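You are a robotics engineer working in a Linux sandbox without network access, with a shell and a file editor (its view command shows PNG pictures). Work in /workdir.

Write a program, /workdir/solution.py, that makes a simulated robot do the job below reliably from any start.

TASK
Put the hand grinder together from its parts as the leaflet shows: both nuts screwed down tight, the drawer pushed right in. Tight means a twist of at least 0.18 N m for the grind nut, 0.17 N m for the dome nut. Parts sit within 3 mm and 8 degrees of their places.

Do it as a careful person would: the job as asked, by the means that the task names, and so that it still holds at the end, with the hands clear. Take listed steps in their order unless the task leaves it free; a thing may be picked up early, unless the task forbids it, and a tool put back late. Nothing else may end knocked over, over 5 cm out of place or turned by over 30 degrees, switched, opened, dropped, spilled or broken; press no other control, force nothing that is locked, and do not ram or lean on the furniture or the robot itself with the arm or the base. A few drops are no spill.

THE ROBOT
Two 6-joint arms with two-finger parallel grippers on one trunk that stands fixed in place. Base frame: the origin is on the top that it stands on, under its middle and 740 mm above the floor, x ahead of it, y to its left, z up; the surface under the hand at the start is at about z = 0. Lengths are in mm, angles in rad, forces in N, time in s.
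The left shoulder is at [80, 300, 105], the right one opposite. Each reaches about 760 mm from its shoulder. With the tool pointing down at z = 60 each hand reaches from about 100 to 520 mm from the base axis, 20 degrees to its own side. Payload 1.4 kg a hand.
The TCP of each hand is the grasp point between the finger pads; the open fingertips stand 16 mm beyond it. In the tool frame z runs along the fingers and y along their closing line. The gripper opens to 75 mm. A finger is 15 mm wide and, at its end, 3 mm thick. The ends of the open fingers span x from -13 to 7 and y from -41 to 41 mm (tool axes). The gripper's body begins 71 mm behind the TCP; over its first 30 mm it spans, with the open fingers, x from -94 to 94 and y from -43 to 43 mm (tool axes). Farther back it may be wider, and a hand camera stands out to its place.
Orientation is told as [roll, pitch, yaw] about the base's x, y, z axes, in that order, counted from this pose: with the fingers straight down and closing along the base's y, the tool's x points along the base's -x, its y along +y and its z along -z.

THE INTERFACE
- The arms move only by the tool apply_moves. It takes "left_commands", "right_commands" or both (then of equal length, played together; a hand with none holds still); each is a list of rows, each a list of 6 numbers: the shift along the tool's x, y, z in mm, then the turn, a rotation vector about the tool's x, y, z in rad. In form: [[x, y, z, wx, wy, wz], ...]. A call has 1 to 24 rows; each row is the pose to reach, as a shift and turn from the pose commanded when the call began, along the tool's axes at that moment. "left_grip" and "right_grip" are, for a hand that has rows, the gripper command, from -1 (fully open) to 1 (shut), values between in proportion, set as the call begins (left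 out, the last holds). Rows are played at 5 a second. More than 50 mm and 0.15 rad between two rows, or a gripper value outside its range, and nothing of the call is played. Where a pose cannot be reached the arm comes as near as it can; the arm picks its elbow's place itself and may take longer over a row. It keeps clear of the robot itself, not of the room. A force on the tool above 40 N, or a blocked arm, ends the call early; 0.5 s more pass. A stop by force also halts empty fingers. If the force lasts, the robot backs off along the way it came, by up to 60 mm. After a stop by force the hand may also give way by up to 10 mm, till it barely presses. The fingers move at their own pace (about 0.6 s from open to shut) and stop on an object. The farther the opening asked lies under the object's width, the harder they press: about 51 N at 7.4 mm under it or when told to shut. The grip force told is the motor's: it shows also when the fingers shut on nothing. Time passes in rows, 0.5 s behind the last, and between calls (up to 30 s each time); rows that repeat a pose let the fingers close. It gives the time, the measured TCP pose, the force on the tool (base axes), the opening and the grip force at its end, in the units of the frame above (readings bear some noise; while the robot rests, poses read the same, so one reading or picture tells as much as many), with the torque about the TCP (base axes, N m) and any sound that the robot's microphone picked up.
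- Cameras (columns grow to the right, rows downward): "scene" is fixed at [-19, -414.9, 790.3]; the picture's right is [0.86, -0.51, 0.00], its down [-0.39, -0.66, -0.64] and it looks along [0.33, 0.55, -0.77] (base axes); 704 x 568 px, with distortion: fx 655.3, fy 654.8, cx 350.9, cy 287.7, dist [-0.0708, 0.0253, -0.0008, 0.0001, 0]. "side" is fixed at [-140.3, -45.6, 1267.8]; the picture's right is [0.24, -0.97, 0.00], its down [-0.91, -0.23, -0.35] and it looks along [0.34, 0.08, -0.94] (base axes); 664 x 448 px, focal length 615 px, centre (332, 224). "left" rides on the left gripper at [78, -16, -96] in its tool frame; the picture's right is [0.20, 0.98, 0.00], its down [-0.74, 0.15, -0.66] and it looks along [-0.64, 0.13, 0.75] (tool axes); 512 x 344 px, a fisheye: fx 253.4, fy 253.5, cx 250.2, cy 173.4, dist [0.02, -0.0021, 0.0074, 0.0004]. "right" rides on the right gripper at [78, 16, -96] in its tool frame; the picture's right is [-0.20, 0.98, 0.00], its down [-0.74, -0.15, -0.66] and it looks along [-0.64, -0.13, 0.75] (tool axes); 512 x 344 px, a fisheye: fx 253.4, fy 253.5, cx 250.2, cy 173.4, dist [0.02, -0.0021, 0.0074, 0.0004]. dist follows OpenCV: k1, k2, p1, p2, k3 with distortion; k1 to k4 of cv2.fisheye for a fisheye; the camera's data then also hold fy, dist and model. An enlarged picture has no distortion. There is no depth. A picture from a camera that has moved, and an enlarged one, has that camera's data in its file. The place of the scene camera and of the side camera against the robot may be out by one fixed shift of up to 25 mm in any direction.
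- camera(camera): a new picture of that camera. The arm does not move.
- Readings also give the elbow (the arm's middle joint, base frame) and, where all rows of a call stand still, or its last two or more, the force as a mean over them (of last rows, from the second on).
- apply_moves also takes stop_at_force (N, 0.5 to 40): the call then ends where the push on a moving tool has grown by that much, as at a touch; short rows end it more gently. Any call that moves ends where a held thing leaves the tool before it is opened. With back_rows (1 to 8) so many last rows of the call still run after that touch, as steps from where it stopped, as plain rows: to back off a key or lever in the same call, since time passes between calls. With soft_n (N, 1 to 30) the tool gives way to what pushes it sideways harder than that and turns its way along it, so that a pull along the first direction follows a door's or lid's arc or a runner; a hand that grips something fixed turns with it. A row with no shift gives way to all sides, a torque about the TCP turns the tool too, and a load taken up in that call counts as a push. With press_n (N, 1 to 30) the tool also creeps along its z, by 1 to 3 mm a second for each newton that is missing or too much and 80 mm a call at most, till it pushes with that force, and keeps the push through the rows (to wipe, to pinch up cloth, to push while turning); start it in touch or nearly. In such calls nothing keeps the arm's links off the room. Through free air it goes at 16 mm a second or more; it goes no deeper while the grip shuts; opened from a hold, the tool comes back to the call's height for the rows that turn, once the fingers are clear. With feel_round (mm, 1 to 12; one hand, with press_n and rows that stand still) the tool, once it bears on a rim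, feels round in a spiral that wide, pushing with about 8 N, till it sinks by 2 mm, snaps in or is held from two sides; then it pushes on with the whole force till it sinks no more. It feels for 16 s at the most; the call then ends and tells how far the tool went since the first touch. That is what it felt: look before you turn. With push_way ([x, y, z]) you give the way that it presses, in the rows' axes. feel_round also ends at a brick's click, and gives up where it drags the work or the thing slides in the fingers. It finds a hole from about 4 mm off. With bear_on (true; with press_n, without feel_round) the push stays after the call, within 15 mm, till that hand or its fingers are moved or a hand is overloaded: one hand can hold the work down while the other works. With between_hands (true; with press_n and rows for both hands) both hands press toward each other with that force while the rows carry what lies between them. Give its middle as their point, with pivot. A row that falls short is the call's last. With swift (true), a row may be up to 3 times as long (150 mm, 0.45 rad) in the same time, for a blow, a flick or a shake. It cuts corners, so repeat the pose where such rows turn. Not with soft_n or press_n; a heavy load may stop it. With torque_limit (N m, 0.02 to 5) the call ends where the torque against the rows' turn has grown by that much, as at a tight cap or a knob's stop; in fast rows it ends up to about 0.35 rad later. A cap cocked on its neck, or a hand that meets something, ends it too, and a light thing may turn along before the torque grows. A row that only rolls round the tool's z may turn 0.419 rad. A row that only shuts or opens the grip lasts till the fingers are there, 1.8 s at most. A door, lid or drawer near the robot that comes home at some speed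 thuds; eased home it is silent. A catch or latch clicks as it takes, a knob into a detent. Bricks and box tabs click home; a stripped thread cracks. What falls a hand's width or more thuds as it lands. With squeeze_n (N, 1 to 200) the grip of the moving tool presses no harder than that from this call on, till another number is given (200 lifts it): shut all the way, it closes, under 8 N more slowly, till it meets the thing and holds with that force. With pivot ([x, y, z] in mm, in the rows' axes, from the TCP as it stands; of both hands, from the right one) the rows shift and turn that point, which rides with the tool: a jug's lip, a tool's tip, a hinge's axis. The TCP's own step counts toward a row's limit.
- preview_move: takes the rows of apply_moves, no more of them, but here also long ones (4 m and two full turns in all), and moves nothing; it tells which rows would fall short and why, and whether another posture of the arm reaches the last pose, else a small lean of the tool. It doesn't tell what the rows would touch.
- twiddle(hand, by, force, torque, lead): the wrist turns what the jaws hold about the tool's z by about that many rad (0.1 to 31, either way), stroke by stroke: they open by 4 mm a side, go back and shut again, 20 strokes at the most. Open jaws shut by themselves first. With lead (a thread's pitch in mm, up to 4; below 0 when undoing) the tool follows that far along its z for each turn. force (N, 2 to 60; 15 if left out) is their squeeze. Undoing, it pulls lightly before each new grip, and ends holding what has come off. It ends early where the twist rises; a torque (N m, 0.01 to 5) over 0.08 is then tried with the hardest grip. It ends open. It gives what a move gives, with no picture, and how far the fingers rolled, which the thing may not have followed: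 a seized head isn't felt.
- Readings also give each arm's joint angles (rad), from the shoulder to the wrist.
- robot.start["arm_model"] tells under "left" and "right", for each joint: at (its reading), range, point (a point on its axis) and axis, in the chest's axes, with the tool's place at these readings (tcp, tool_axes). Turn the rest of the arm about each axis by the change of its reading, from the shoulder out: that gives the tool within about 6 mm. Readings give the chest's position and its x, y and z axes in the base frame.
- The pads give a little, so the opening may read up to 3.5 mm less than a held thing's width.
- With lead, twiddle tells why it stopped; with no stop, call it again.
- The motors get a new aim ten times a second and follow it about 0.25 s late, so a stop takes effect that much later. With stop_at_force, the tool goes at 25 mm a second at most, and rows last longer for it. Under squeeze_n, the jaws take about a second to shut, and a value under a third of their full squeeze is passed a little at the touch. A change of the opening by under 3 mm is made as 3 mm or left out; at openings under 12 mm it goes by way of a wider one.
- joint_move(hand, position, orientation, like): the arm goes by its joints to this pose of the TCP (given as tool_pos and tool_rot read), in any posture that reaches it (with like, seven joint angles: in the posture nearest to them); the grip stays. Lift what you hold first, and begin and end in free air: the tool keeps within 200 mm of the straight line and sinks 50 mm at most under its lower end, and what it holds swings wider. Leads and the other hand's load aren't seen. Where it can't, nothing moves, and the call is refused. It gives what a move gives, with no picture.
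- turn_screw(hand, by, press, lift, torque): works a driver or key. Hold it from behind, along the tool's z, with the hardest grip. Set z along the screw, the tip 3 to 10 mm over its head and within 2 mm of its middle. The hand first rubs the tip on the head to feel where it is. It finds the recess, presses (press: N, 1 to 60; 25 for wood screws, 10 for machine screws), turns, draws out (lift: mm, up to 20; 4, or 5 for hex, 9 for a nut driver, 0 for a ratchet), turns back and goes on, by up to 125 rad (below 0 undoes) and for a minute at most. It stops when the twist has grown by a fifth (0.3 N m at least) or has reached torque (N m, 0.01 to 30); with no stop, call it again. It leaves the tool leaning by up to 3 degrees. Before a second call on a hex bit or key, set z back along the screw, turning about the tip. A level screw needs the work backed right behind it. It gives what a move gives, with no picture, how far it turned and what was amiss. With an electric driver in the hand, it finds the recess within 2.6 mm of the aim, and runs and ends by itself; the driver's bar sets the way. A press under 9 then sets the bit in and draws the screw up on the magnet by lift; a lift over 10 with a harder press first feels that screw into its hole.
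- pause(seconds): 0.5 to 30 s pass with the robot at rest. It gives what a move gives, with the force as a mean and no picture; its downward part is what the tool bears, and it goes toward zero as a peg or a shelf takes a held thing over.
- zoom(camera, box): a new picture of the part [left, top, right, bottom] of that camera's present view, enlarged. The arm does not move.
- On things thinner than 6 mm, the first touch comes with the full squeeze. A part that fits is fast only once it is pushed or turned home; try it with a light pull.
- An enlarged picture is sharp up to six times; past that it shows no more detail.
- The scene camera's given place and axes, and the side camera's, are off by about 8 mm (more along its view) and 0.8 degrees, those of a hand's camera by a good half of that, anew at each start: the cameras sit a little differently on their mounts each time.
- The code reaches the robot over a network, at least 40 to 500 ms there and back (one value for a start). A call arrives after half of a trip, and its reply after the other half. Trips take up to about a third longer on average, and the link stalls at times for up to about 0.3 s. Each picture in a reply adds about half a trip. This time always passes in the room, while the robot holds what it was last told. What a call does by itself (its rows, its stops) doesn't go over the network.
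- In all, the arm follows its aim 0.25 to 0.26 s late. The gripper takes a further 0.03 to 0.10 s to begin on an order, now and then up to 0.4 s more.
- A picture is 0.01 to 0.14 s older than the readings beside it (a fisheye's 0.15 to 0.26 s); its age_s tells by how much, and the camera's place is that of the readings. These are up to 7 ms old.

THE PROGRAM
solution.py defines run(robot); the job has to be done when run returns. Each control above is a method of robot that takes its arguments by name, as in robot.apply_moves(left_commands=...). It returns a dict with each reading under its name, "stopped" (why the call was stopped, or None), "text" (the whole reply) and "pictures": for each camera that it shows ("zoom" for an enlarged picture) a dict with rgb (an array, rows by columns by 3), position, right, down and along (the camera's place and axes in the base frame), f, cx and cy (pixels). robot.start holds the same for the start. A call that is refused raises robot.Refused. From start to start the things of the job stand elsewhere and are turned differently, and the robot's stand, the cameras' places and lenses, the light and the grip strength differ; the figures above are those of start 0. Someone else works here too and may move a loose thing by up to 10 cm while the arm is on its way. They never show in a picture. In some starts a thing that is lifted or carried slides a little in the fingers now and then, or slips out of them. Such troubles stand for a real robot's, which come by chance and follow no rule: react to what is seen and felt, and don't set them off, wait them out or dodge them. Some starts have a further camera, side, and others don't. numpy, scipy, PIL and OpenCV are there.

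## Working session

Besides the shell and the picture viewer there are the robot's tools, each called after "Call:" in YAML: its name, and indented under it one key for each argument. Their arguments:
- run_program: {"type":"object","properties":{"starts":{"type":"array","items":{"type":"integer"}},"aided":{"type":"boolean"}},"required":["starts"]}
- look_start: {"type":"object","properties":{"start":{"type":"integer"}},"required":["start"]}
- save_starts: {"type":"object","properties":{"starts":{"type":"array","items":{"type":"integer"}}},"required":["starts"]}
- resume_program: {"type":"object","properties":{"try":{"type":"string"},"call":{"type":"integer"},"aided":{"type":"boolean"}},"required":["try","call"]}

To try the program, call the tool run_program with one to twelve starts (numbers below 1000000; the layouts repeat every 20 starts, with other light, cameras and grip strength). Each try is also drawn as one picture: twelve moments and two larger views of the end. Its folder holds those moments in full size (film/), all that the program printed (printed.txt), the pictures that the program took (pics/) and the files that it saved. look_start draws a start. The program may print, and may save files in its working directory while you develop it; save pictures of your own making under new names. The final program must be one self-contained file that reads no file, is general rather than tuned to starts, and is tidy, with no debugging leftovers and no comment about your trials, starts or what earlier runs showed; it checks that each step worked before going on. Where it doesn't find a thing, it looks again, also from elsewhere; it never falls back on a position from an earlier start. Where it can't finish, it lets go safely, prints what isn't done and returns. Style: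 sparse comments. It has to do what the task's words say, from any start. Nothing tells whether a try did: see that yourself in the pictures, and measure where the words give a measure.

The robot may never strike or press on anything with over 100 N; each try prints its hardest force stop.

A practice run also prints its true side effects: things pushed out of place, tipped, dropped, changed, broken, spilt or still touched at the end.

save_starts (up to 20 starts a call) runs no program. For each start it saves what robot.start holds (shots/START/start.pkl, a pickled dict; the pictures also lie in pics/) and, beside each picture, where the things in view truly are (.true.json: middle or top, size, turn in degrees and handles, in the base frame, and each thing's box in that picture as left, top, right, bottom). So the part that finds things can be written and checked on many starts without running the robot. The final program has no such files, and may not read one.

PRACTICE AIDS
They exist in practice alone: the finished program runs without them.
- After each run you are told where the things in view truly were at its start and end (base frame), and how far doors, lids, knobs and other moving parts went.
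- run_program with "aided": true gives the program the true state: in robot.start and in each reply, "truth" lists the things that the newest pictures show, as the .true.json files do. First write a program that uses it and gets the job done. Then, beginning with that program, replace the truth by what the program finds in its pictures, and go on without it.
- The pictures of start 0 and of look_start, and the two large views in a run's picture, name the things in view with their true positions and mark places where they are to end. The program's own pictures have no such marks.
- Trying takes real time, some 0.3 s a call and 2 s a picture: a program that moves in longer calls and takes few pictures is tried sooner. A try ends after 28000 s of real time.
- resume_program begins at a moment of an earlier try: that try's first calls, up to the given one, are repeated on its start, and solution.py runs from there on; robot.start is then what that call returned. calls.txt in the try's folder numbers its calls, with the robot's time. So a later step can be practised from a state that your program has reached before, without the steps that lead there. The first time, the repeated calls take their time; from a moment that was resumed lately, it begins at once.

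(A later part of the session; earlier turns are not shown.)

Call:
run_program:
  starts: [60,63,64,66,67,48,69,70,57,58,53,59]

```text
start 60: the program ran to its end; ended at 388 s after 167 calls; force stops 0; side effects: boxmill hopper is still touched; picture: runs/039_start60/film.png
truly, at the start (base frame, mm): hand grinder body middle [395.0, 14.0, 93.0], turned 139.0 degrees; cone burr middle [224.0, 151.0, 21.0], turned 167.0 degrees; ring burr middle [305.0, 310.0, 17.0], turned 61.0 degrees; copper hopper middle [458.0, 165.0, 36.0], turned 120.0 degrees; lock ring middle [220.0, -65.0, 15.0], turned -154.0 degrees; hand grinder crank middle [228.0, 59.0, 28.0], turned 90.0 degrees; hand grinder drawer middle [371.0, -134.0, 31.0], turned -101.0 degrees; grind nut middle [191.0, -27.0, 15.0], turned 0.0 degrees; dome nut middle [198.0, -176.0, 20.0], turned 154.0 degrees; green staff t-shirt middle [462.0, 492.0, 40.0], its own corners (two of the hem, then the upper outer ends) [[515.0, 377.0, 2.0], [345.0, 520.0, 2.0], [349.0, 502.0, 19.0], [515.0, 488.0, 1.0]], the middle of its top edge [395.0, 555.0, 11.0], 14% lying open; grinder parts board middle [333.0, 42.0, 5.0], turned -101.0 degrees; grinder leaflet middle [629.0, 44.0, 133.0], turned -95.0 degrees
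truly, at the end (base frame, mm): hand grinder body middle [372.0, 5.0, 93.0], turned 160.0 degrees; cone burr middle [373.0, 8.0, 85.0], turned -161.0 degrees; ring burr middle [373.0, 9.0, 84.0], turned 8.0 degrees; copper hopper middle [284.0, 219.0, 374.0], turned -156.0 degrees; lock ring middle [220.0, -65.0, 15.0], turned -154.0 degrees; hand grinder crank middle [228.0, 59.0, 28.0], turned 90.0 degrees; hand grinder drawer middle [371.0, -134.0, 31.0], turned -101.0 degrees; grind nut middle [191.0, -27.0, 15.0], turned 0.0 degrees; dome nut middle [198.0, -176.0, 20.0], turned 154.0 degrees; grinder parts board middle [333.0, 41.0, 5.0], turned -101.0 degrees
Trying again: there is no place for the hopper
Stopped, as it did not work in several tries. Not done: the hopper fit

start 63: the program ran to its end; ended at 1161 s after 478 calls; force stops 0; side effects: none; picture: runs/039_start63/film.png
truly, at the start (base frame, mm): hand grinder body middle [384.0, 58.0, 93.0], turned 163.0 degrees; cone burr middle [147.0, 273.0, 16.0], turned 70.0 degrees; ring burr middle [188.0, 8.0, 20.0], turned 110.0 degrees; copper hopper middle [380.0, 239.0, 36.0], turned -138.0 degrees; lock ring middle [246.0, 110.0, 15.0], turned -115.0 degrees; hand grinder crank middle [303.0, -110.0, 28.0], turned -84.0 degrees; hand grinder drawer middle [409.0, -108.0, 31.0], turned -84.0 degrees; grind nut middle [123.0, 4.0, 5.0], turned -39.0 degrees; dome nut middle [147.0, -175.0, 11.0], turned -119.0 degrees; green staff t-shirt middle [333.0, 533.0, 40.0], its own corners (two of the hem, then the upper outer ends) [[410.0, 434.0, 2.0], [213.0, 535.0, 2.0], [220.0, 519.0, 19.0], [385.0, 541.0, 1.0]], the middle of its top edge [254.0, 580.0, 11.0], 14%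 lying open; grinder leaflet middle [588.0, 114.0, 133.0], turned -87.0 degrees; grinder parts board middle [323.0, 50.0, 5.0], turned -84.0 degrees
truly, at the end (base frame, mm): hand grinder body middle [384.0, 58.0, 93.0], turned 163.0 degrees; cone burr middle [385.0, 62.0, 85.0], turned -104.0 degrees; ring burr middle [384.0, 62.0, 84.0], turned 96.0 degrees; copper hopper middle [385.0, 62.0, 108.0], turned 165.0 degrees; lock ring middle [386.0, 62.0, 149.0], turned -107.0 degrees; hand grinder crank middle [344.0, 71.0, 172.0], turned 167.0 degrees; hand grinder drawer middle [391.0, 84.0, 45.0], turned 163.0 degrees; grind nut middle [385.0, 62.0, 139.0], turned 90.0 degrees; dome nut middle [385.0, 62.0, 176.0], turned -102.0 degrees; grinder parts board middle [323.0, 50.0, 5.0], turned -85.0 degrees; grinder leaflet middle [588.0, 114.0, 133.0], turned -87.0 degrees
Trying again: the right arm fell short
Trying again: there is no place for the hopper
Done: the drawer pushed in

start 64: the program ran to its end; ended at 360 s after 138 calls; force stops 0; side effects: boxmill hopper is still touched; picture: runs/039_start64/film.png
truly, at the start (base frame, mm): hand grinder body middle [338.0, 36.0, 93.0], turned -97.0 degrees; cone burr middle [303.0, 251.0, 21.0], turned -53.0 degrees; ring burr middle [218.0, 180.0, 20.0], turned -91.0 degrees; copper hopper middle [433.0, 230.0, 36.0], turned 170.0 degrees; lock ring middle [235.0, 71.0, 15.0], turned -174.0 degrees; hand grinder crank middle [125.0, 16.0, 13.0], turned 86.0 degrees; hand grinder drawer middle [351.0, -132.0, 31.0], turned -97.0 degrees; grind nut middle [234.0, -38.0, 15.0], turned 154.0 degrees; dome nut middle [234.0, -194.0, 20.0], turned 43.0 degrees; green staff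 t-shirt middle [408.0, 474.0, 40.0], its own corners (two of the hem, then the upper outer ends) [[461.0, 360.0, 2.0], [291.0, 502.0, 2.0], [295.0, 485.0, 19.0], [461.0, 471.0, 1.0]], the middle of its top edge [342.0, 537.0, 11.0], 14% lying open; grinder parts board middle [300.0, 40.0, 5.0], turned -97.0 degrees; grinder leaflet middle [570.0, 0.0, 133.0], turned -96.0 degrees; label roll middle [812.0, 291.0, 189.0], turned 84.0 degrees
truly, at the end (base frame, mm): hand grinder body middle [338.0, 36.0, 93.0], turned -97.0 degrees; cone burr middle [334.0, 36.0, 85.0], turned -78.0 degrees; ring burr middle [334.0, 37.0, 84.0], turned -141.0 degrees; copper hopper middle [289.0, 221.0, 369.0], turned -146.0 degrees; lock ring middle [235.0, 71.0, 15.0], turned -174.0 degrees; hand grinder crank middle [125.0, 16.0, 13.0], turned 86.0 degrees; hand grinder drawer middle [351.0, -132.0, 31.0], turned -97.0 degrees; grind nut middle [234.0, -38.0, 15.0], turned 154.0 degrees; dome nut middle [234.0, -194.0, 20.0], turned 43.0 degrees; grinder parts board middle [300.0, 40.0, 5.0], turned -97.0 degrees; green staff t-shirt middle [408.0, 474.0, 40.0], its own corners (two of the hem, then the upper outer ends) [[461.0, 360.0, 2.0], [291.0, 502.0, 2.0], [295.0, 485.0, 19.0], [461.0, 471.0, 1.0]], the middle of its top edge [342.0, 537.0, 11.0], 14% lying open
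Trying again: there is no place for the hopper
Stopped, as it did not work in several tries. Not done: the hopper fit

start 66: the program ran to its end; ended at 250 s after 103 calls; force stops 0; side effects: none; picture: runs/039_start66/film.png
truly, at the start (base frame, mm): hand grinder body middle [391.0, 33.0, 93.0], turned 87.0 degrees; cone burr middle [268.0, 24.0, 21.0], turned -110.0 degrees; ring burr middle [205.0, 146.0, 20.0], turned 13.0 degrees; copper hopper middle [276.0, -91.0, 36.0], turned 97.0 degrees; lock ring middle [163.0, 11.0, 5.0], turned -88.0 degrees; hand grinder crank middle [270.0, 203.0, 28.0], turned 100.0 degrees; hand grinder drawer middle [425.0, -136.0, 31.0], turned 35.0 degrees; grind nut middle [192.0, -37.0, 15.0], turned 141.0 degrees; dome nut middle [239.0, -174.0, 20.0], turned -166.0 degrees; green staff t-shirt middle [324.0, 455.0, 40.0], its own corners (two of the hem, then the upper outer ends) [[401.0, 355.0, 2.0], [204.0, 456.0, 2.0], [212.0, 440.0, 19.0], [377.0, 463.0, 1.0]], the middle of its top edge [246.0, 501.0, 11.0], 14% lying open; grinder parts board middle [318.0, -3.0, 5.0], turned -83.0 degrees; grinder leaflet middle [591.0, -15.0, 133.0], turned -82.0 degrees; label roll middle [759.0, 365.0, 189.0], turned 97.0 degrees; label printer cover middle [758.0, 471.0, 246.0], turned to -0.0 degrees (shut 0.0, open 100.0); coffee filter bag middle [786.0, 134.0, 168.0], turned 108.0 degrees
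truly, at the end (base frame, mm): hand grinder body middle [389.0, 31.0, 93.0], turned 85.0 degrees; cone burr middle [268.0, 24.0, 21.0], turned -110.0 degrees; ring burr middle [205.0, 146.0, 20.0], turned 13.0 degrees; copper hopper middle [276.0, -91.0, 36.0], turned 97.0 degrees; lock ring middle [163.0, 11.0, 5.0], turned -88.0 degrees; hand grinder crank middle [270.0, 203.0, 28.0], turned 100.0 degrees; hand grinder drawer middle [425.0, -136.0, 31.0], turned 35.0 degrees; grind nut middle [192.0, -37.0, 15.0], turned 141.0 degrees; dome nut middle [239.0, -174.0, 20.0], turned -166.0 degrees; green staff t-shirt middle [324.0, 455.0, 40.0], its own corners (two of the hem, then the upper outer ends) [[401.0, 355.0, 2.0], [204.0, 456.0, 2.0], [212.0, 440.0, 19.0], [377.0, 463.0, 1.0]], the middle of its top edge [246.0, 501.0, 11.0], 14% lying open; grinder parts board middle [318.0, -3.0, 5.0], turned -83.0 degrees
truly, parts that move: label printer cover turns from 0 (shut) to 100 (open) degrees: -0 at the start, -0 to -0 on the way, -0 at the end
Stopped, as it did not work in several tries. Not done: the body turne

start 67: the program ran to its end; ended at 1170 s after 496 calls; force stops 0; side effects: none; picture: runs/039_start67/film.png
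truly, at the start (base frame, mm): hand grinder body middle [434.0, 13.0, 93.0], turned -108.0 degrees; cone burr middle [222.0, -36.0, 21.0], turned 148.0 degrees; ring burr middle [244.0, 275.0, 20.0], turned 109.0 degrees; copper hopper middle [388.0, 239.0, 36.0], turned 36.0 degrees; lock ring middle [234.0, 116.0, 15.0], turned -109.0 degrees; hand grinder crank middle [250.0, 32.0, 28.0], turned -31.0 degrees; hand grinder drawer middle [406.0, -119.0, 31.0], turned -96.0 degrees; grind nut middle [283.0, -53.0, 15.0], turned 54.0 degrees; dome nut middle [200.0, -144.0, 20.0], turned 128.0 degrees; green staff t-shirt middle [472.0, 498.0, 40.0], its own corners (two of the hem, then the upper outer ends) [[525.0, 384.0, 2.0], [354.0, 526.0, 2.0], [358.0, 508.0, 19.0], [524.0, 494.0, 1.0]], the middle of its top edge [405.0, 560.0, 11.0], 14% lying open; grinder parts board middle [353.0, 52.0, 5.0], turned -96.0 degrees; grinder leaflet middle [632.0, 21.0, 133.0], turned -97.0 degrees
truly, at the end (base frame, mm): hand grinder body middle [434.0, 13.0, 93.0], turned -108.0 degrees; cone burr middle [430.0, 14.0, 85.0], turned 144.0 degrees; ring burr middle [430.0, 14.0, 84.0], turned 44.0 degrees; copper hopper middle [431.0, 14.0, 108.0], turned 74.0 degrees; lock ring middle [431.0, 15.0, 149.0], turned -97.0 degrees; hand grinder crank middle [420.0, -27.0, 172.0], turned -105.0 degrees; hand grinder drawer middle [409.0, 21.0, 45.0], turned -108.0 degrees; grind nut middle [431.0, 14.0, 139.0], turned 95.0 degrees; dome nut middle [431.0, 14.0, 176.0], turned 170.0 degrees; grinder parts board middle [353.0, 52.0, 5.0], turned -96.0 degrees
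Done: the drawer pushed in

start 48: the program ran to its end; ended at 1137 s after 494 calls; force stops 0; side effects: none; picture: runs/039_start48/film.png
truly, at the start (base frame, mm): hand grinder body middle [395.0, 67.0, 93.0], turned -94.0 degrees; cone burr middle [385.0, 269.0, 21.0], turned 103.0 degrees; ring burr middle [257.0, 97.0, 20.0], turned -3.0 degrees; copper hopper middle [267.0, 308.0, 36.0], turned 125.0 degrees; lock ring middle [253.0, 3.0, 15.0], turned 11.0 degrees; hand grinder crank middle [428.0, 163.0, 28.0], turned -9.0 degrees; hand grinder drawer middle [397.0, -124.0, 31.0], turned 18.0 degrees; grind nut middle [192.0, -7.0, 5.0], turned 104.0 degrees; dome nut middle [189.0, -139.0, 14.0], turned -97.0 degrees; green staff t-shirt middle [434.0, 511.0, 40.0], its own corners (two of the hem, then the upper outer ends) [[493.0, 400.0, 2.0], [315.0, 533.0, 2.0], [320.0, 516.0, 19.0], [487.0, 510.0, 1.0]], the middle of its top edge [364.0, 570.0, 11.0], 14% lying open; grinder parts board middle [357.0, 70.0, 5.0], turned -94.0 degrees; grinder leaflet middle [622.0, 32.0, 133.0], turned -93.0 degrees
truly, at the end (base frame, mm): hand grinder body middle [396.0, 67.0, 93.0], turned -94.0 degrees; cone burr middle [392.0, 67.0, 85.0], turned 147.0 degrees; ring burr middle [392.0, 67.0, 84.0], turned 5.0 degrees; copper hopper middle [393.0, 67.0, 108.0], turned 88.0 degrees; lock ring middle [393.0, 68.0, 149.0], turned 37.0 degrees; hand grinder crank middle [392.0, 25.0, 172.0], turned -92.0 degrees; hand grinder drawer middle [303.0, 70.0, 41.0], turned -90.0 degrees; grind nut middle [393.0, 67.0, 139.0], turned 43.0 degrees; dome nut middle [393.0, 67.0, 176.0], turned -9.0 degrees; grinder parts board middle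 [357.0, 70.0, 5.0], turned -94.0 degrees
Trying again: the drawer cannot be gripped
Stopped, as it did not work in several tries. Not done: the drawer pus

start 69: the program ran to its end; ended at 372 s after 66 calls; force stops 0; side effects: boxmill cone is still touched; picture: runs/039_start69/film.png
truly, at the start (base frame, mm): hand grinder body middle [344.0, 45.0, 93.0], turned -38.0 degrees; cone burr middle [467.0, 332.0, 16.0], turned -66.0 degrees; ring burr middle [368.0, 223.0, 20.0], turned -107.0 degrees; copper hopper middle [530.0, 175.0, 36.0], turned -65.0 degrees; lock ring middle [77.0, 54.0, 10.0], turned -94.0 degrees; hand grinder crank middle [265.0, 175.0, 28.0], turned 22.0 degrees; hand grinder drawer middle [254.0, -74.0, 31.0], turned -53.0 degrees; grind nut middle [199.0, 109.0, 15.0], turned -123.0 degrees; dome nut middle [115.0, -38.0, 20.0], turned -160.0 degrees; grinder leaflet middle [509.0, -98.0, 133.0], turned -134.0 degrees; grinder parts board middle [333.0, 93.0, 5.0], turned -136.0 degrees; green staff t-shirt middle [700.0, 367.0, 40.0], its own corners (two of the hem, then the upper outer ends) [[667.0, 245.0, 2.0], [627.0, 463.0, 2.0], [619.0, 447.0, 19.0], [738.0, 330.0, 1.0]], the middle of its top edge [688.0, 457.0, 11.0], 14% lying open
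truly, at the end (base frame, mm): hand grinder body middle [344.0, 45.0, 93.0], turned -38.0 degrees; cone burr middle [278.0, 231.0, 368.0], turned 37.0 degrees; ring burr middle [368.0, 223.0, 20.0], turned -107.0 degrees; copper hopper middle [530.0, 175.0, 36.0], turned -65.0 degrees; lock ring middle [77.0, 54.0, 10.0], turned -94.0 degrees; hand grinder crank middle [265.0, 175.0, 28.0], turned 22.0 degrees; hand grinder drawer middle [254.0, -74.0, 31.0], turned -53.0 degrees; grind nut middle [199.0, 109.0, 15.0], turned -123.0 degrees; dome nut middle [115.0, -38.0, 20.0], turned -160.0 degrees; grinder leaflet middle [509.0, -98.0, 133.0], turned -134.0 degrees; grinder parts board middle [333.0, 93.0, 5.0], turned -136.0 degrees
Trying again: there is no place for the cone burr
Stopped, as it did not work in several tries. Not done: the cone burr

start 70: the program ran to its end; ended at 239 s after 99 calls; force stops 0; side effects: none; picture: runs/039_start70/film.png
truly, at the start (base frame, mm): hand grinder body middle [387.0, 105.0, 93.0], turned 135.0 degrees; cone burr middle [367.0, 426.0, 11.0], turned 27.0 degrees; ring burr middle [288.0, 293.0, 15.0], turned -76.0 degrees; copper hopper middle [536.0, 198.0, 36.0], turned -16.0 degrees; lock ring middle [320.0, 216.0, 15.0], turned -107.0 degrees; hand grinder crank middle [212.0, 117.0, 28.0], turned 129.0 degrees; hand grinder drawer middle [298.0, -31.0, 31.0], turned 61.0 degrees; grind nut middle [273.0, 189.0, 15.0], turned -179.0 degrees; dome nut middle [182.0, 8.0, 20.0], turned 127.0 degrees; grinder parts board middle [376.0, 154.0, 5.0], turned -130.0 degrees; grinder leaflet middle [493.0, -128.0, 133.0], turned -132.0 degrees; green staff t-shirt middle [724.0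, 449.0, 40.0], its own corners (two of the hem, then the upper outer ends) [[702.0, 325.0, 2.0], [644.0, 539.0, 2.0], [637.0, 522.0, 19.0], [765.0, 416.0, 1.0]], the middle of its top edge [705.0, 538.0, 11.0], 14% lying open
truly, at the end (base frame, mm): hand grinder body middle [387.0, 105.0, 93.0], turned 135.0 degrees; cone burr middle [367.0, 426.0, 11.0], turned 27.0 degrees; ring burr middle [288.0, 293.0, 15.0], turned -76.0 degrees; copper hopper middle [536.0, 199.0, 36.0], turned -15.0 degrees; lock ring middle [320.0, 216.0, 15.0], turned -107.0 degrees; hand grinder crank middle [213.0, 117.0, 28.0], turned 129.0 degrees; hand grinder drawer middle [299.0, -30.0, 31.0], turned 61.0 degrees; grind nut middle [273.0, 189.0, 15.0], turned -179.0 degrees; dome nut middle [182.0, 8.0, 20.0], turned 127.0 degrees; grinder leaflet middle [493.0, -128.0, 133.0], turned -132.0 degrees; grinder parts board middle [376.0, 155.0, 5.0], turned -130.0 degrees
Stopped, as it did not work in several tries. Not done: the body turne

start 57: the program ran to its end; ended at 430 s after 156 calls; force stops 0; side effects: boxmill hopper is still touched; picture: runs/039_start57/film.png
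truly, at the start (base frame, mm): hand grinder body middle [363.0, -5.0, 93.0], turned -82.0 degrees; cone burr middle [263.0, -25.0, 21.0], turned 173.0 degrees; ring burr middle [238.0, 147.0, 20.0], turned 85.0 degrees; copper hopper middle [399.0, 211.0, 36.0], turned -169.0 degrees; lock ring middle [276.0, -189.0, 15.0], turned 159.0 degrees; hand grinder crank middle [312.0, -171.0, 28.0], turned -82.0 degrees; hand grinder drawer middle [418.0, -164.0, 31.0], turned -82.0 degrees; grind nut middle [194.0, -72.0, 15.0], turned 55.0 degrees; dome nut middle [256.0, -240.0, 20.0], turned -82.0 degrees; green staff t-shirt middle [338.0, 461.0, 40.0], its own corners (two of the hem, then the upper outer ends) [[415.0, 361.0, 2.0], [218.0, 462.0, 2.0], [225.0, 446.0, 19.0], [390.0, 469.0, 1.0]], the middle of its top edge [259.0, 507.0, 11.0], 14% lying open; grinder parts board middle [325.0, -11.0, 5.0], turned -82.0 degrees; grinder leaflet middle [600.0, -8.0, 133.0], turned -82.0 degrees; coffee filter bag middle [798.0, 139.0, 168.0], turned 108.0 degrees; label printer cover middle [772.0, 476.0, 246.0], turned to -0.0 degrees (shut 0.0, open 100.0)
truly, at the end (base frame, mm): hand grinder body middle [363.0, -5.0, 93.0], turned -82.0 degrees; cone burr middle [360.0, -6.0, 85.0], turned -175.0 degrees; ring burr middle [360.0, -6.0, 84.0], turned 65.0 degrees; copper hopper middle [284.0, 212.0, 370.0], turned -151.0 degrees; lock ring middle [276.0, -189.0, 15.0], turned 159.0 degrees; hand grinder crank middle [312.0, -171.0, 28.0], turned -82.0 degrees; hand grinder drawer middle [418.0, -164.0, 31.0], turned -82.0 degrees; grind nut middle [194.0, -72.0, 15.0], turned 55.0 degrees; dome nut middle [256.0, -241.0, 20.0], turned -82.0 degrees; green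 staff t-shirt middle [338.0, 461.0, 40.0], its own corners (two of the hem, then the upper outer ends) [[415.0, 361.0, 2.0], [218.0, 462.0, 2.0], [225.0, 446.0, 19.0], [390.0, 469.0, 1.0]], the middle of its top edge [259.0, 507.0, 11.0], 14% lying open; grinder parts board middle [325.0, -11.0, 5.0], turned -82.0 degrees
truly, parts that move: label printer cover turns from 0 (shut) to 100 (open) degrees: -0 at the start, -0 to -0 on the way, -0 at the end
Trying again: there is no place for the hopper
Stopped, as it did not work in several tries. Not done: the hopper fit

start 58: the program ran to its end; ended at 386 s after 166 calls; force stops 0; side effects: boxmill hopper is still touched; picture: runs/039_start58/film.png
truly, at the start (base frame, mm): hand grinder body middle [344.0, 57.0, 93.0], turned 9.0 degrees; cone burr middle [196.0, 134.0, 21.0], turned 26.0 degrees; ring burr middle [283.0, 221.0, 20.0], turned -153.0 degrees; copper hopper middle [204.0, -99.0, 36.0], turned -24.0 degrees; lock ring middle [228.0, 63.0, 15.0], turned 137.0 degrees; hand grinder crank middle [293.0, -133.0, 28.0], turned -90.0 degrees; hand grinder drawer middle [399.0, -117.0, 31.0], turned 126.0 degrees; grind nut middle [206.0, 9.0, 15.0], turned -160.0 degrees; dome nut middle [201.0, -197.0, 20.0], turned -21.0 degrees; green staff t-shirt middle [372.0, 486.0, 40.0], its own corners (two of the hem, then the upper outer ends) [[442.0, 381.0, 2.0], [252.0, 495.0, 2.0], [258.0, 478.0, 19.0], [424.0, 490.0, 1.0]], the middle of its top edge [296.0, 537.0, 11.0], 14% lying open; grinder parts board middle [328.0, 24.0, 5.0], turned -90.0 degrees; grinder leaflet middle [598.0, -13.0, 133.0], turned -89.0 degrees; coffee filter bag middle [810.0, 134.0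, 168.0], turned 104.0 degrees
truly, at the end (base frame, mm): hand grinder body middle [344.0, 57.0, 93.0], turned 9.0 degrees; cone burr middle [344.0, 54.0, 85.0], turned 7.0 degrees; ring burr middle [345.0, 53.0, 84.0], turned -107.0 degrees; copper hopper middle [289.0, 213.0, 364.0], turned -144.0 degrees; lock ring middle [228.0, 63.0, 15.0], turned 137.0 degrees; hand grinder crank middle [293.0, -133.0, 28.0], turned -90.0 degrees; hand grinder drawer middle [399.0, -117.0, 31.0], turned 126.0 degrees; grind nut middle [206.0, 9.0, 15.0], turned -160.0 degrees; dome nut middle [201.0, -197.0, 20.0], turned -21.0 degrees; green staff t-shirt middle [372.0, 486.0, 40.0], its own corners (two of the hem, then the upper outer ends) [[442.0, 381.0, 2.0], [252.0, 495.0, 2.0], [258.0, 478.0, 19.0], [424.0, 490.0, 1.0]], the middle of its top edge [296.0, 537.0, 11.0], 14% lying open; grinder parts board middle [328.0, 24.0, 5.0], turned -90.0 degrees
Trying again: the ring burr does not show between the fingers
Trying again: the ring burr is not where it was
Trying again: there is no place for the hopper
Stopped, as it did not work in several tries. Not done: the hopper fit

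start 53: the program ran to its end; ended at 1002 s after 477 calls; force stops 0; side effects: none; picture: runs/039_start53/film.png
truly, at the start (base frame, mm): hand grinder body middle [383.0, 98.0, 93.0], turned -15.0 degrees; cone burr middle [366.0, 323.0, 21.0], turned 59.0 degrees; ring burr middle [284.0, 252.0, 20.0], turned 19.0 degrees; copper hopper middle [380.0, 237.0, 36.0], turned -91.0 degrees; lock ring middle [166.0, -123.0, 5.0], turned 8.0 degrees; hand grinder crank middle [181.0, -8.0, 28.0], turned -161.0 degrees; hand grinder drawer middle [397.0, -124.0, 31.0], turned -167.0 degrees; grind nut middle [275.0, 28.0, 15.0], turned 92.0 degrees; dome nut middle [240.0, -160.0, 20.0], turned -119.0 degrees; green staff t-shirt middle [392.0, 519.0, 40.0], its own corners (two of the hem, then the upper outer ends) [[455.0, 410.0, 2.0], [273.0, 537.0, 2.0], [278.0, 520.0, 19.0], [445.0, 520.0, 1.0]], the middle of its top edge [320.0, 576.0, 11.0], 14% lying open; grinder parts board middle [326.0, 78.0, 5.0], turned -91.0 degrees; grinder leaflet middle [590.0, 11.0, 133.0], turned -93.0 degrees; label roll middle [811.0, 372.0, 189.0], turned 89.0 degrees; coffee filter bag middle [806.0, 139.0, 168.0], turned 100.0 degrees
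truly, at the end (base frame, mm): hand grinder body middle [383.0, 98.0, 93.0], turned -15.0 degrees; cone burr middle [382.0, 95.0, 85.0], turned 64.0 degrees; ring burr middle [382.0, 95.0, 84.0], turned -33.0 degrees; copper hopper middle [382.0, 95.0, 108.0], turned 166.0 degrees; lock ring middle [381.0, 95.0, 149.0], turned 22.0 degrees; hand grinder crank middle [423.0, 86.0, 172.0], turned -12.0 degrees; hand grinder drawer middle [377.0, 73.0, 45.0], turned -15.0 degrees; grind nut middle [382.0, 94.0, 139.0], turned 126.0 degrees; dome nut middle [382.0, 94.0, 176.0], turned -101.0 degrees; grinder parts board middle [326.0, 78.0, 5.0], turned -91.0 degrees; green staff t-shirt middle [392.0, 519.0, 40.0], its own corners (two of the hem, then the upper outer ends) [[455.0, 410.0, 2.0], [273.0, 537.0, 2.0], [278.0, 520.0, 19.0], [445.0, 520.0, 1.0]], the middle of its top edge [320.0, 576.0, 11.0], 14% lying open
Done: the drawer pushed in

start 59: the program ran to its end; ended at 931 s after 432 calls; force stops 0; side effects: none; picture: runs/039_start59/film.png
truly, at the start (base frame, mm): hand grinder body middle [362.0, 4.0, 93.0], turned -175.0 degrees; cone burr middle [200.0, 132.0, 16.0], turned -105.0 degrees; ring burr middle [242.0, 225.0, 20.0], turned 98.0 degrees; copper hopper middle [372.0, 156.0, 36.0], turned -98.0 degrees; lock ring middle [238.0, 1.0, 15.0], turned -178.0 degrees; hand grinder crank middle [298.0, -147.0, 28.0], turned -94.0 degrees; hand grinder drawer middle [403.0, -163.0, 31.0], turned -94.0 degrees; grind nut middle [207.0, -87.0, 15.0], turned -85.0 degrees; dome nut middle [254.0, -186.0, 20.0], turned 120.0 degrees; green staff t-shirt middle [428.0, 449.0, 40.0], its own corners (two of the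 hem, then the upper outer ends) [[489.0, 339.0, 2.0], [309.0, 469.0, 2.0], [315.0, 451.0, 19.0], [481.0, 449.0, 1.0]], the middle of its top edge [357.0, 507.0, 11.0], 14% lying open; grinder parts board middle [345.0, 7.0, 5.0], turned -94.0 degrees; grinder leaflet middle [617.0, -8.0, 133.0], turned -90.0 degrees
truly, at the end (base frame, mm): hand grinder body middle [362.0, 3.0, 93.0], turned -175.0 degrees; cone burr middle [361.0, 6.0, 85.0], turned 143.0 degrees; ring burr middle [361.0, 6.0, 84.0], turned 38.0 degrees; copper hopper middle [362.0, 6.0, 108.0], turned -173.0 degrees; lock ring middle [362.0, 7.0, 149.0], turned -152.0 degrees; hand grinder crank middle [320.0, 1.0, 172.0], turned -172.0 degrees; hand grinder drawer middle [359.0, 29.0, 45.0], turned -175.0 degrees; grind nut middle [362.0, 7.0, 139.0], turned -99.0 degrees; dome nut middle [362.0, 7.0, 176.0], turned 158.0 degrees; green staff t-shirt middle [428.0, 449.0, 40.0], its own corners (two of the hem, then the upper outer ends) [[489.0, 339.0, 2.0], [309.0, 469.0, 2.0], [315.0, 451.0, 19.0], [481.0, 449.0, 1.0]], the middle of its top edge [357.0, 507.0, 11.0], 14% lying open; grinder parts board middle [346.0, 6.0, 5.0], turned -94.0 degrees
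Done: the drawer pushed in
```

```bash
cd /workdir && ls && wc -l src/*.py && ls runs 2>/dev/null | tail -20
```

```text
build.py
data
dev
pics
runs
shots
solution.py
src
start0
  168 src/arms.py
  138 src/core.py
  416 src/job.py
  246 src/planner.py
  179 src/shapes.py
  272 src/survey.py
  158 src/vision.py
  261 src/world.py
 1838 total
037_start43
037_start44
037_start46
037_start47
037_start48
037_start50
037_start51
038_start5
039_start48
039_start53
039_start57
039_start58
039_start59
039_start60
039_start63
039_start64
039_start66
039_start67
039_start69
039_start70
```

```bash
cd /workdir && cat src/job.py
```

```text
from planner import *

# ---------------------------------------------------------------- the job

PITCH = 1.25
DRIVEN = ("grind nut", "dome nut", "drawer")
LEADS = {"hopper": 2 * DEG, "crank": 3 * DEG}  # a nut drags the part under it round a little
PECKS = 2.1 * np.array([(0, 0), (0, 0), (1, 0), (-1, 0), (2, 0), (-2, 0), (0, 0), (0, 1), (0, -1), (1, 1), (-1, -1), (1, -1), (-1, 1)])


class Job:
    def __init__(self, robot):
        self.world = World(robot)
        self.arms = [Arm(self.world, hand) for hand in SIDES]
        self.survey, self.planner = Survey(self.world, self.arms), Planner(self.world, self.arms)

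    def other(self, arm):
        return self.arms[arm is self.arms[0]]

    def cameras(self, arm):
        return [self.other(arm).hand, arm.hand, *sorted(self.world.lenses.keys() - SIDES.keys())]

    def find(self, *names):
        if not self.survey.search(*names):
            raise Trouble("not found: " + ", ".join(name for name in names if name not in self.world.anchors))

    def place(self, name, out=0, turn=0):
        """A part's pose so far out from its seat."""
        return self.world.pose("body") @ shift(FITS[name].seat + FITS[name].way * out) @ spin(Z, turn)

    def misfit(self, name):
        """How far a part is out along its way, how far beside that way, and its tilt and turn against the body."""
        T, way = inv(self.place(name)) @ self.world.pose(name), FITS[name].way
        turn = 0 if name in TINTS else wrap(heading(T[:3, 0]), np.pi * (1 if name == "hopper" else 2))
        return T[:3, 3] @ way, norm(np.cross(T[:3, 3], way)), slant(T[:3, 2]), turn

    def check_body(self, arm):
        """Make sure where the body is. False if it had to be searched for."""
        world = self.world
        world.loosen("body", spreads(1.5, 1) * LEVEL)
        for camera in self.cameras(arm):
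            score = world.look(camera, "body", least=.48)
            say("body", camera, score, world.surprise)
            if score > .48:
                return True
        self.survey.find_body_again()
        return False

    def check_held(self, arm, name):
        if arm.load != name or arm.width < 5:
            self.world.forget(name)
            raise Trouble(f"the {name} is not in the hand")

    def look_in_hand(self, arm, name):
        """Measure how the part sits in the fingers, however far it has slid."""
        world, shape = self.world, self.world.shapes[name]
        self.check_held(arm, name)
        world.loosen(name, spreads(.7, 3))
        for camera in (arm.hand, self.other(arm).hand):
            picture = world.picture(camera, world.middle(name), shape.radius + 12) or world.picture(camera)
            score = world.measure(camera, picture, name)
            say("in hand", camera, score, world.surprise, apply(inv(arm.pose), world.middle(name)), slant(world.pose(name)[:3, 2]) / DEG)
            for spread in (spreads(2, 5), spreads(4, 12)):
                if score < FOUND:
                    world.loosen(name, spread)
                    score = world.measure(camera, picture, name)
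            if score > FOUND:
                break

    def take(self, name):
        world = self.world
        arm, grip, width = self.planner.choose_grip(name)
        planned = world.pose(name) @ grip
        self.planner.failures.append((arm.hand, planned))
        self.other(arm).park()
        arm.travel(shift(HOVER) @ planned, min(width + SPARE, 75))
        if world.holders[name] != "body":
            if not self.survey.inspect(name, arm.hand):
                self.planner.failures.pop()
                world.forget(name)
                raise Trouble(f"the {name} is not where it was")
            change = step_between(planned, world.pose(name) @ grip)
            if norm(change[:3]) > 12 or norm(change[3:]) > 8 * DEG:
                self.planner.failures.pop()
                return None
            arm.glide(shift(14 * Z) @ world.pose(name) @ grip, hold=1)
            world.loosen(name, spreads(.5, 1))
            score = world.look(arm.hand, name, least=.35)
            say("low look", score, world.surprise, step_between(planned, world.pose(name) @ grip))
            if score < .3:
                raise Trouble(f"the {name} does not show between the fingers")
        goal = world.pose(name) @ grip
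        arm.glide(shift(2 * Z) @ goal, pace=8, hold=1)
        arm.settle(goal, (1.5, 1.5, .8))
        say("at grip", step_between(goal, arm.pose))
        arm.grip(0, 6, squeeze_n=25)
        say("width", arm.width)
        if not width - 5 < arm.width < width + 2:
            world.loosen(name, spreads(4, 6))
            raise Trouble(f"the {name} was not gripped")
        # the pads centre the part and turn it flat against them
        T = world.pose(name) @ grip
        closing, pad = arm.pose[:3, 1], apply(T, (2, 0, 12))
        T = nudge(T, pad, np.r_[closing * (closing @ (arm.pose[:3, 3] - pad)), np.cross(T[:3, 1], closing)])
        on_shaft = world.holders[name] == "body"
        world.put(name, T @ inv(grip), spreads(.8, 2), arm.hand)
        arm.move(Z * (FITS[name].clear - self.misfit(name)[0]) if on_shaft else HOVER, hold=1)
        self.check_held(arm, name)
        self.planner.failures.pop()
        return arm

    def let_go(self, arm, name, holder, away):
        T = self.world.pose(name)
        arm.grip(min(arm.width + 14, 75), 4)
        self.world.put(name, T, spreads(3, 5), holder)
        arm.move(away, pace=20)

    def put_down(self, arm, name):
        goal = shift(Z) @ self.planner.choose_rest(arm) @ inv(self.world.pose(name)) @ arm.pose
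        arm.travel(shift(HOVER) @ goal)
        self.look_in_hand(arm, name)
        goal = shift(Z * (1 - self.world.drop(name, self.world.pose(name)))) @ arm.pose
        arm.glide(shift(3 * Z) @ goal, pace=10, hold=1)
        arm.settle(goal, (4, 4, 1))
        self.let_go(arm, name, None, HOVER)
        if not self.survey.inspect(name, arm.hand):
            self.world.forget(name)

    def sight(self, arm, name):
        """Measure a held part against the shaft's top or the drawer's opening, till their offset is sure."""
        world, shape = self.world, self.world.shapes[name]
        for k, camera in enumerate(self.cameras(arm)):
            own = camera == arm.hand
            target, reach = ((0, -52, 32), 60) if name == "drawer" else (Z * (SHAFT_TOP - 12), 22) if own else (Z * (SHAFT_TOP - 35), 60)
            focus, middle = apply(world.pose("body"), target), world.middle(name)
            picture = world.picture(camera, (focus + middle) / 2, norm(focus - middle) / 2 + max(shape.radius, reach * .8) + 6)
            scores = []  # dev
            if not own:
                scores += [world.measure_fingers(camera, picture, arm.hand), world.surprise]
            scores += [world.measure(camera, picture, "body", focus, reach), world.surprise]
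            scores += [world.measure(camera, picture, name), world.surprise]
            if own and scores[-2] < FOUND:
                self.look_in_hand(arm, name)
            say("sight", camera, np.array(scores), apply(inv(self.place(name)), world.pose(name)[:3, 3]), world.uncertainty(name, "body"))
            if k and world.uncertainty(name, "body") < .7:
                break

    def mount(self, arm, name, turn):
        world, fit = self.world, FITS[name]
        turn += LEADS.get(name, 0)

        def tool(out, aside=(0, 0)):
            way = world.pose("body")[:3, :3] @ fit.way
            across = unit(np.cross(way, arm.pose[:3, 1]))
            return shift(np.c_[across, np.cross(way, across)] @ aside + 1.5 * Z * (name == "drawer")) @ self.place(name, out, turn) @ inv(world.pose(name)) @ arm.pose

        if not self.check_body(arm):
            return
        self.planner.failures.append((arm.hand, tool(fit.release)))
        arm.travel(tool(fit.clear))
        self.check_held(arm, name)
        if not self.check_body(arm):
            return
        world.loosen(name, spreads(.7, 2))
        self.sight(arm, name)
        arm.glide(tool(fit.clear), pace=8)
        for k, aside in enumerate(PECKS):
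            arm.glide(tool(fit.mouth + 5, aside), pace=12, hold=1)
            arm.settle(tool(fit.mouth + 5, aside))
            if k in (0, 1, 6):
                world.loosen(name, spreads(1, 2.5) if k else spreads(.3, .5))
                world.loosen("body", spreads(.7, .3) * LEVEL * (k > 0))
                self.sight(arm, name)
                arm.settle(tool(fit.mouth + 4, aside))
            depth = max(fit.mouth - 9, fit.release)
            arm.move(world.pose("body")[:3, :3] @ fit.way * (depth - 2 - self.misfit(name)[0]), pace=3, hold=1)
            self.check_held(arm, name)
            say("peck", aside, depth, np.array(self.misfit(name)))
            if self.misfit(name)[0] < (fit.mouth + depth) / 2:
                break
        else:
            arm.glide(tool(fit.clear))
            raise Trouble(f"the {name} does not go on")
        self.planner.failures.pop()
        if depth > fit.release:
            arm.glide(tool(fit.release, aside), pace=7, hold=1)
        if self.misfit(name)[0] > fit.release + 1:
            arm.move(world.pose("body")[:3, :3] @ fit.way * -3, pace=2, hold=1)
        say("lowered", np.array(self.misfit(name)))
        self.check_held(arm, name)
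        self.let_go(arm, name, "body", HOVER - 30 * world.pose("body")[:3, 1] if name == "drawer" else Z * (fit.clear - fit.release))
        if not self.look_at_seat(arm, name, fit.release * (name in DRIVEN)) and not name.endswith("burr"):
            world.forget(name)

    def look_at_seat(self, arm, name, out=None):
        """Measure a part on the body: where it should have sunk to, or else where it was last known."""
        world, last = self.world, self.world.pose(name)
        way = world.pose("body")[:3, :3] @ FITS[name].way
        for T in [last] if out is None else [shift(way * (out - self.misfit(name)[0])) @ last, last]:
            world.put(name, T, spreads(1.5 + 2 * np.abs(way), 4), "body")
            seen = 0
            for camera in self.cameras(arm):
                picture = world.picture(camera, world.middle(name), 75)
                scores = world.measure(camera, picture, "body", world.middle(name), 70), world.measure(camera, picture, name)
                seen += min(scores) > FOUND
                say("seat", name, camera, np.array(scores), np.array(self.misfit(name)) / [1, 1, DEG, DEG], world.uncertainty(name, "body"))
                if seen > 1:
                    break
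            if seen:
                return True
        return False

    def is_on(self, name):
        if self.world.holders[name] != "body":
            return False
        out, aside, tilt, turn = self.misfit(name)
        if name in DRIVEN:
            return out < FITS[name].release + (15 if name == "drawer" else 2.5) and aside < 5
        return out < 2.5 and aside < 3 and tilt < (10 if name == "crank" else 6) * DEG and abs(turn - LEADS.get(name, 0)) < 5 * DEG

    def recover(self):
        """Get the hands up and clear; a part that is still held stays held."""
        for arm in self.arms:
            if arm.load and arm.width < 5:
                self.world.forget(arm.load)
            with contextlib.suppress(Trouble):
                if not arm.load and self.world.reply[arm.hand + "_grip_force"] > 3:
                    arm.grip(min(arm.width + 14, 75))
                arm.rise()

    def retry(self, step, *details, tries=10):
        """Repeat a step till it reports that it is done."""
        for _ in range(tries):
            try:
                if step(*details):
                    return
            except (Trouble, self.world.robot.Refused) as trouble:
                print("Trying again:", trouble)
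                self.recover()
        raise Trouble("it did not work in several tries")

    def fetch(self, name):
        """The arm that has the part, taking it if need be; None if the grip has to be chosen anew."""
        arm = next((arm for arm in self.arms if arm.load == name), None) or self.take(name)
        if arm:
            self.look_in_hand(arm, name)
        return arm

    def make_room(self):
        """Move away what the crank would put out of reach."""
        self.find("body", *AFTER_CRANK)
        for name in AFTER_CRANK:
            if self.world.holders[name] or not self.planner.stays_within_reach(name):
                arm = self.fetch(name)
                if not arm:
                    return False
                self.put_down(arm, name)
        return True

    def fit(self, name):
        world = self.world
        self.find("body", name)
        if self.is_on(name):
            return True
        if name in ("ring burr", "lock ring") and world.pose(name)[2, 2] < 0 and not world.holders[name]:
            world.put(name, turned_over(world.shapes[name], world.pose(name)), spreads(3, 5))
        arm = self.fetch(name)
        if arm:
            turn = self.planner.choose_approach(arm)
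            if turn is None:
                self.put_down(arm, name)
            else:
                self.mount(arm, name, turn)
        return name in world.anchors and self.is_on(name)

    def reach_arc(self, name, point, tilts, width, solids):
        """Bring an open hand round a thing on the shaft, ready for the longest turn."""
        arm, tilt, yaws = self.planner.widest_arc(point(), tilts, (width, width + 14), solids)
        if arm is None:
            raise Trouble(f"there is no room to turn the {name}")
        say("arc", arm.hand, tilt, yaws[[0, -1]])
        self.other(arm).park()
        middle = yaws[len(yaws) // 2]
        above = Z * (self.world.pose("body")[2, 3] + SHAFT_TOP + 40 - point()[2])
        arm.travel(pinch(point() + above, middle, max(tilt, .6)), width + 24)
        if not self.check_body(arm):
            raise Trouble("the body is not where it was")
        self.world.look(arm.hand, "body")
        arm.glide(pinch(point() + above, middle, max(tilt, .6)))
        arm.glide(pinch(point() + 4 * Z, middle, tilt), hold=1)
        return arm, tilt, yaws

    def screw(self, name):
        """Run a nut down stroke by stroke, then tighten it."""
        world, width = self.world, FITS[name].width
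        if not self.fit(name):
            return False
        out, height = self.misfit(name)[0], FITS[name].contacts[0][2] + (name == "dome nut")

        def point():
            return self.place(name, max(out, 0) + height)[:3, 3]

        def arc(yaws):
            return world.joints_for(arm.hand, shift(lead) @ pinch(point(), yaws, tilt))

        arm, tilt, yaws = self.reach_arc(name, point, (.55, .7), width, self.planner.surroundings(name))
        at, lead, firm, tight = len(yaws) // 2, np.zeros(3), out < .5, 0
        for stroke in range(45):
            if stroke % 6 == 0:
                world.loosen(name, spreads([.1, .1, 1], .3))
                picture = world.picture(arm.hand, world.middle(name), 55)
                scores = [world.measure(arm.hand, picture, "body", world.middle(name), 45)]
                scores += [world.measure(arm.hand, picture, part) for part in ("hopper", "lock ring", name) if world.holders.get(part) == "body"]
                say("height", np.array(scores), out, self.misfit(name)[0])
                out = self.misfit(name)[0]
            arm.follow(arc(yaws[at::-1]), wait=3, hold=1, swing=.14, opening=width + 14)
            goal = pinch(point(), yaws[0], tilt)
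            miss = step_between(goal, arm.pose)
            arm.settle(goal, (2.5, 2.5, 1.5))
            lead = np.clip(arm.aim()[:3, 3] - goal[:3, 3], -3, 3)
            arm.grip(0, 4, squeeze_n=50 if firm else 25)
            gripped, before, tq = arm.width, arm.pose, world.reply[arm.hand + "_wrist_torque"][2]
            if not width - 6 < gripped < width + 1.5:
                at = 0
                break
            if firm:
                free = arm.follow(arc(yaws[:9]), swing=.035, torque_limit=.26)
            else:
                free = arm.follow(arc(yaws), swing=.13, torque_limit=.15)
            turned = -step_between(before, arm.pose)[5]
            at = int(np.clip(round(turned / .1), 0, len(yaws) - 1))
            say("stroke", stroke, firm, free, out, "turned", turned, "w", gripped, arm.width, "tq", tq, world.reply[arm.hand + "_wrist_torque"][2], "miss", miss[:3], step_between(pinch(point(), yaws[0] - turned, tilt), arm.pose)[:3])
            sunk = min(turned / (2 * np.pi) * PITCH, max(out, 0))
            world.anchors[name] = shift(-Z * sunk) @ world.anchors[name]
            out -= sunk
            tight = (tight + 1) * (firm and not free)
            if tight == 2:
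                break
            firm = not free or (out < .3 and not firm)
        arm.follow(arc(np.linspace(yaws[at], yaws[len(yaws) // 2], 12)), wait=3, opening=width + 14)
        arm.move(Z * (SHAFT_TOP + 40 - FITS[name].seat[2] - height))
        if not self.look_at_seat(arm, name) and gripped < 12:
            world.forget(name)
        return tight == 2 and self.misfit(name)[0] < 2

    def push_drawer(self):
        world = self.world
        if not self.fit("drawer"):
            return False
        cost, arm, tool = self.planner.choose_push(world.pose("body"), self.planner.surroundings("drawer"))
        if cost == np.inf:
            raise Trouble("the drawer's knob is out of reach")
        self.other(arm).park()
        out = self.misfit("drawer")[0] + 14
        arm.travel(shift(HOVER) @ self.place("drawer", out) @ tool, 0)
        if not self.check_body(arm):
            return False
        arm.glide(self.place("drawer", out) @ tool, hold=1)
        arm.settle(self.place("drawer", out) @ tool, (2, 2, 2))
        arm.glide(self.place("drawer", 8) @ tool, pace=6)
        arm.glide(self.place("drawer", -10) @ tool, pace=2, hold=2)
        say("pushed", step_between(self.place("drawer") @ tool, arm.pose), world.reply[arm.hand + "_ft_force"])
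        arm.glide(self.place("drawer", 25) @ tool)
        arm.move(HOVER, opening=75)
        return self.look_at_seat(arm, "drawer", 0) and self.misfit("drawer")[0] < 1.5

    def turn_body(self):
        """Push the body round, a stretch at a time, till its opening can be reached."""
        world = self.world
        self.find("body")
        angle = self.planner.choose_turn()
        if angle == 0:
            return True
        arm, path, motion = self.planner.choose_shove(np.sign(angle) * np.clip(abs(angle), .3, .6))
        self.other(arm).park()
        arm.travel(shift(HOVER) @ world.pose("body") @ path[0], 0)
        if self.check_body(arm):
            body = world.pose("body")
            arm.glide(body @ path[0], hold=1)
            arm.follow(world.joints_for(arm.hand, body @ path[:-1]), pace=5, hold=2)
            say("lag", step_between(body @ path[-2], arm.pose))
            arm.glide(body @ path[-1], pace=8)
            arm.move(HOVER)
            world.put("body", body @ motion, spreads([12, 12, .2], [.1, .1, 8]))
            self.check_body(arm)
            say("shove", arm.hand, angle, step_between(body, body @ motion), step_between(body, world.pose("body")))
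        return False

    def steps(self):
        yield "the body turned to where it can be worked on", self.turn_body
        for name in FITS:
            if name == "crank":
                yield "room made for the crank", self.make_room
            yield f"the {name} fitted", self.fit, name
            if name.endswith("nut"):
                yield f"the {name} tightened", self.screw, name
        yield "the drawer pushed in", self.push_drawer

    def run(self):
        steps = list(self.steps())
        try:
            self.retry(self.survey.begin, tries=3)
            while steps:
                self.retry(*steps[0][1:])
                print("Done:", steps.pop(0)[0], flush=True)
        except (Trouble, self.world.robot.Refused) as trouble:
            print(f"Stopped, as {trouble}. Not done:", "; ".join(step[0] for step in steps))
        for arm in self.arms:
            with contextlib.suppress(Trouble, self.world.robot.Refused):
                if arm.load:
                    self.put_down(arm, arm.load)
        self.survey.park(0)


def run(robot):
    Job(robot).run()
```

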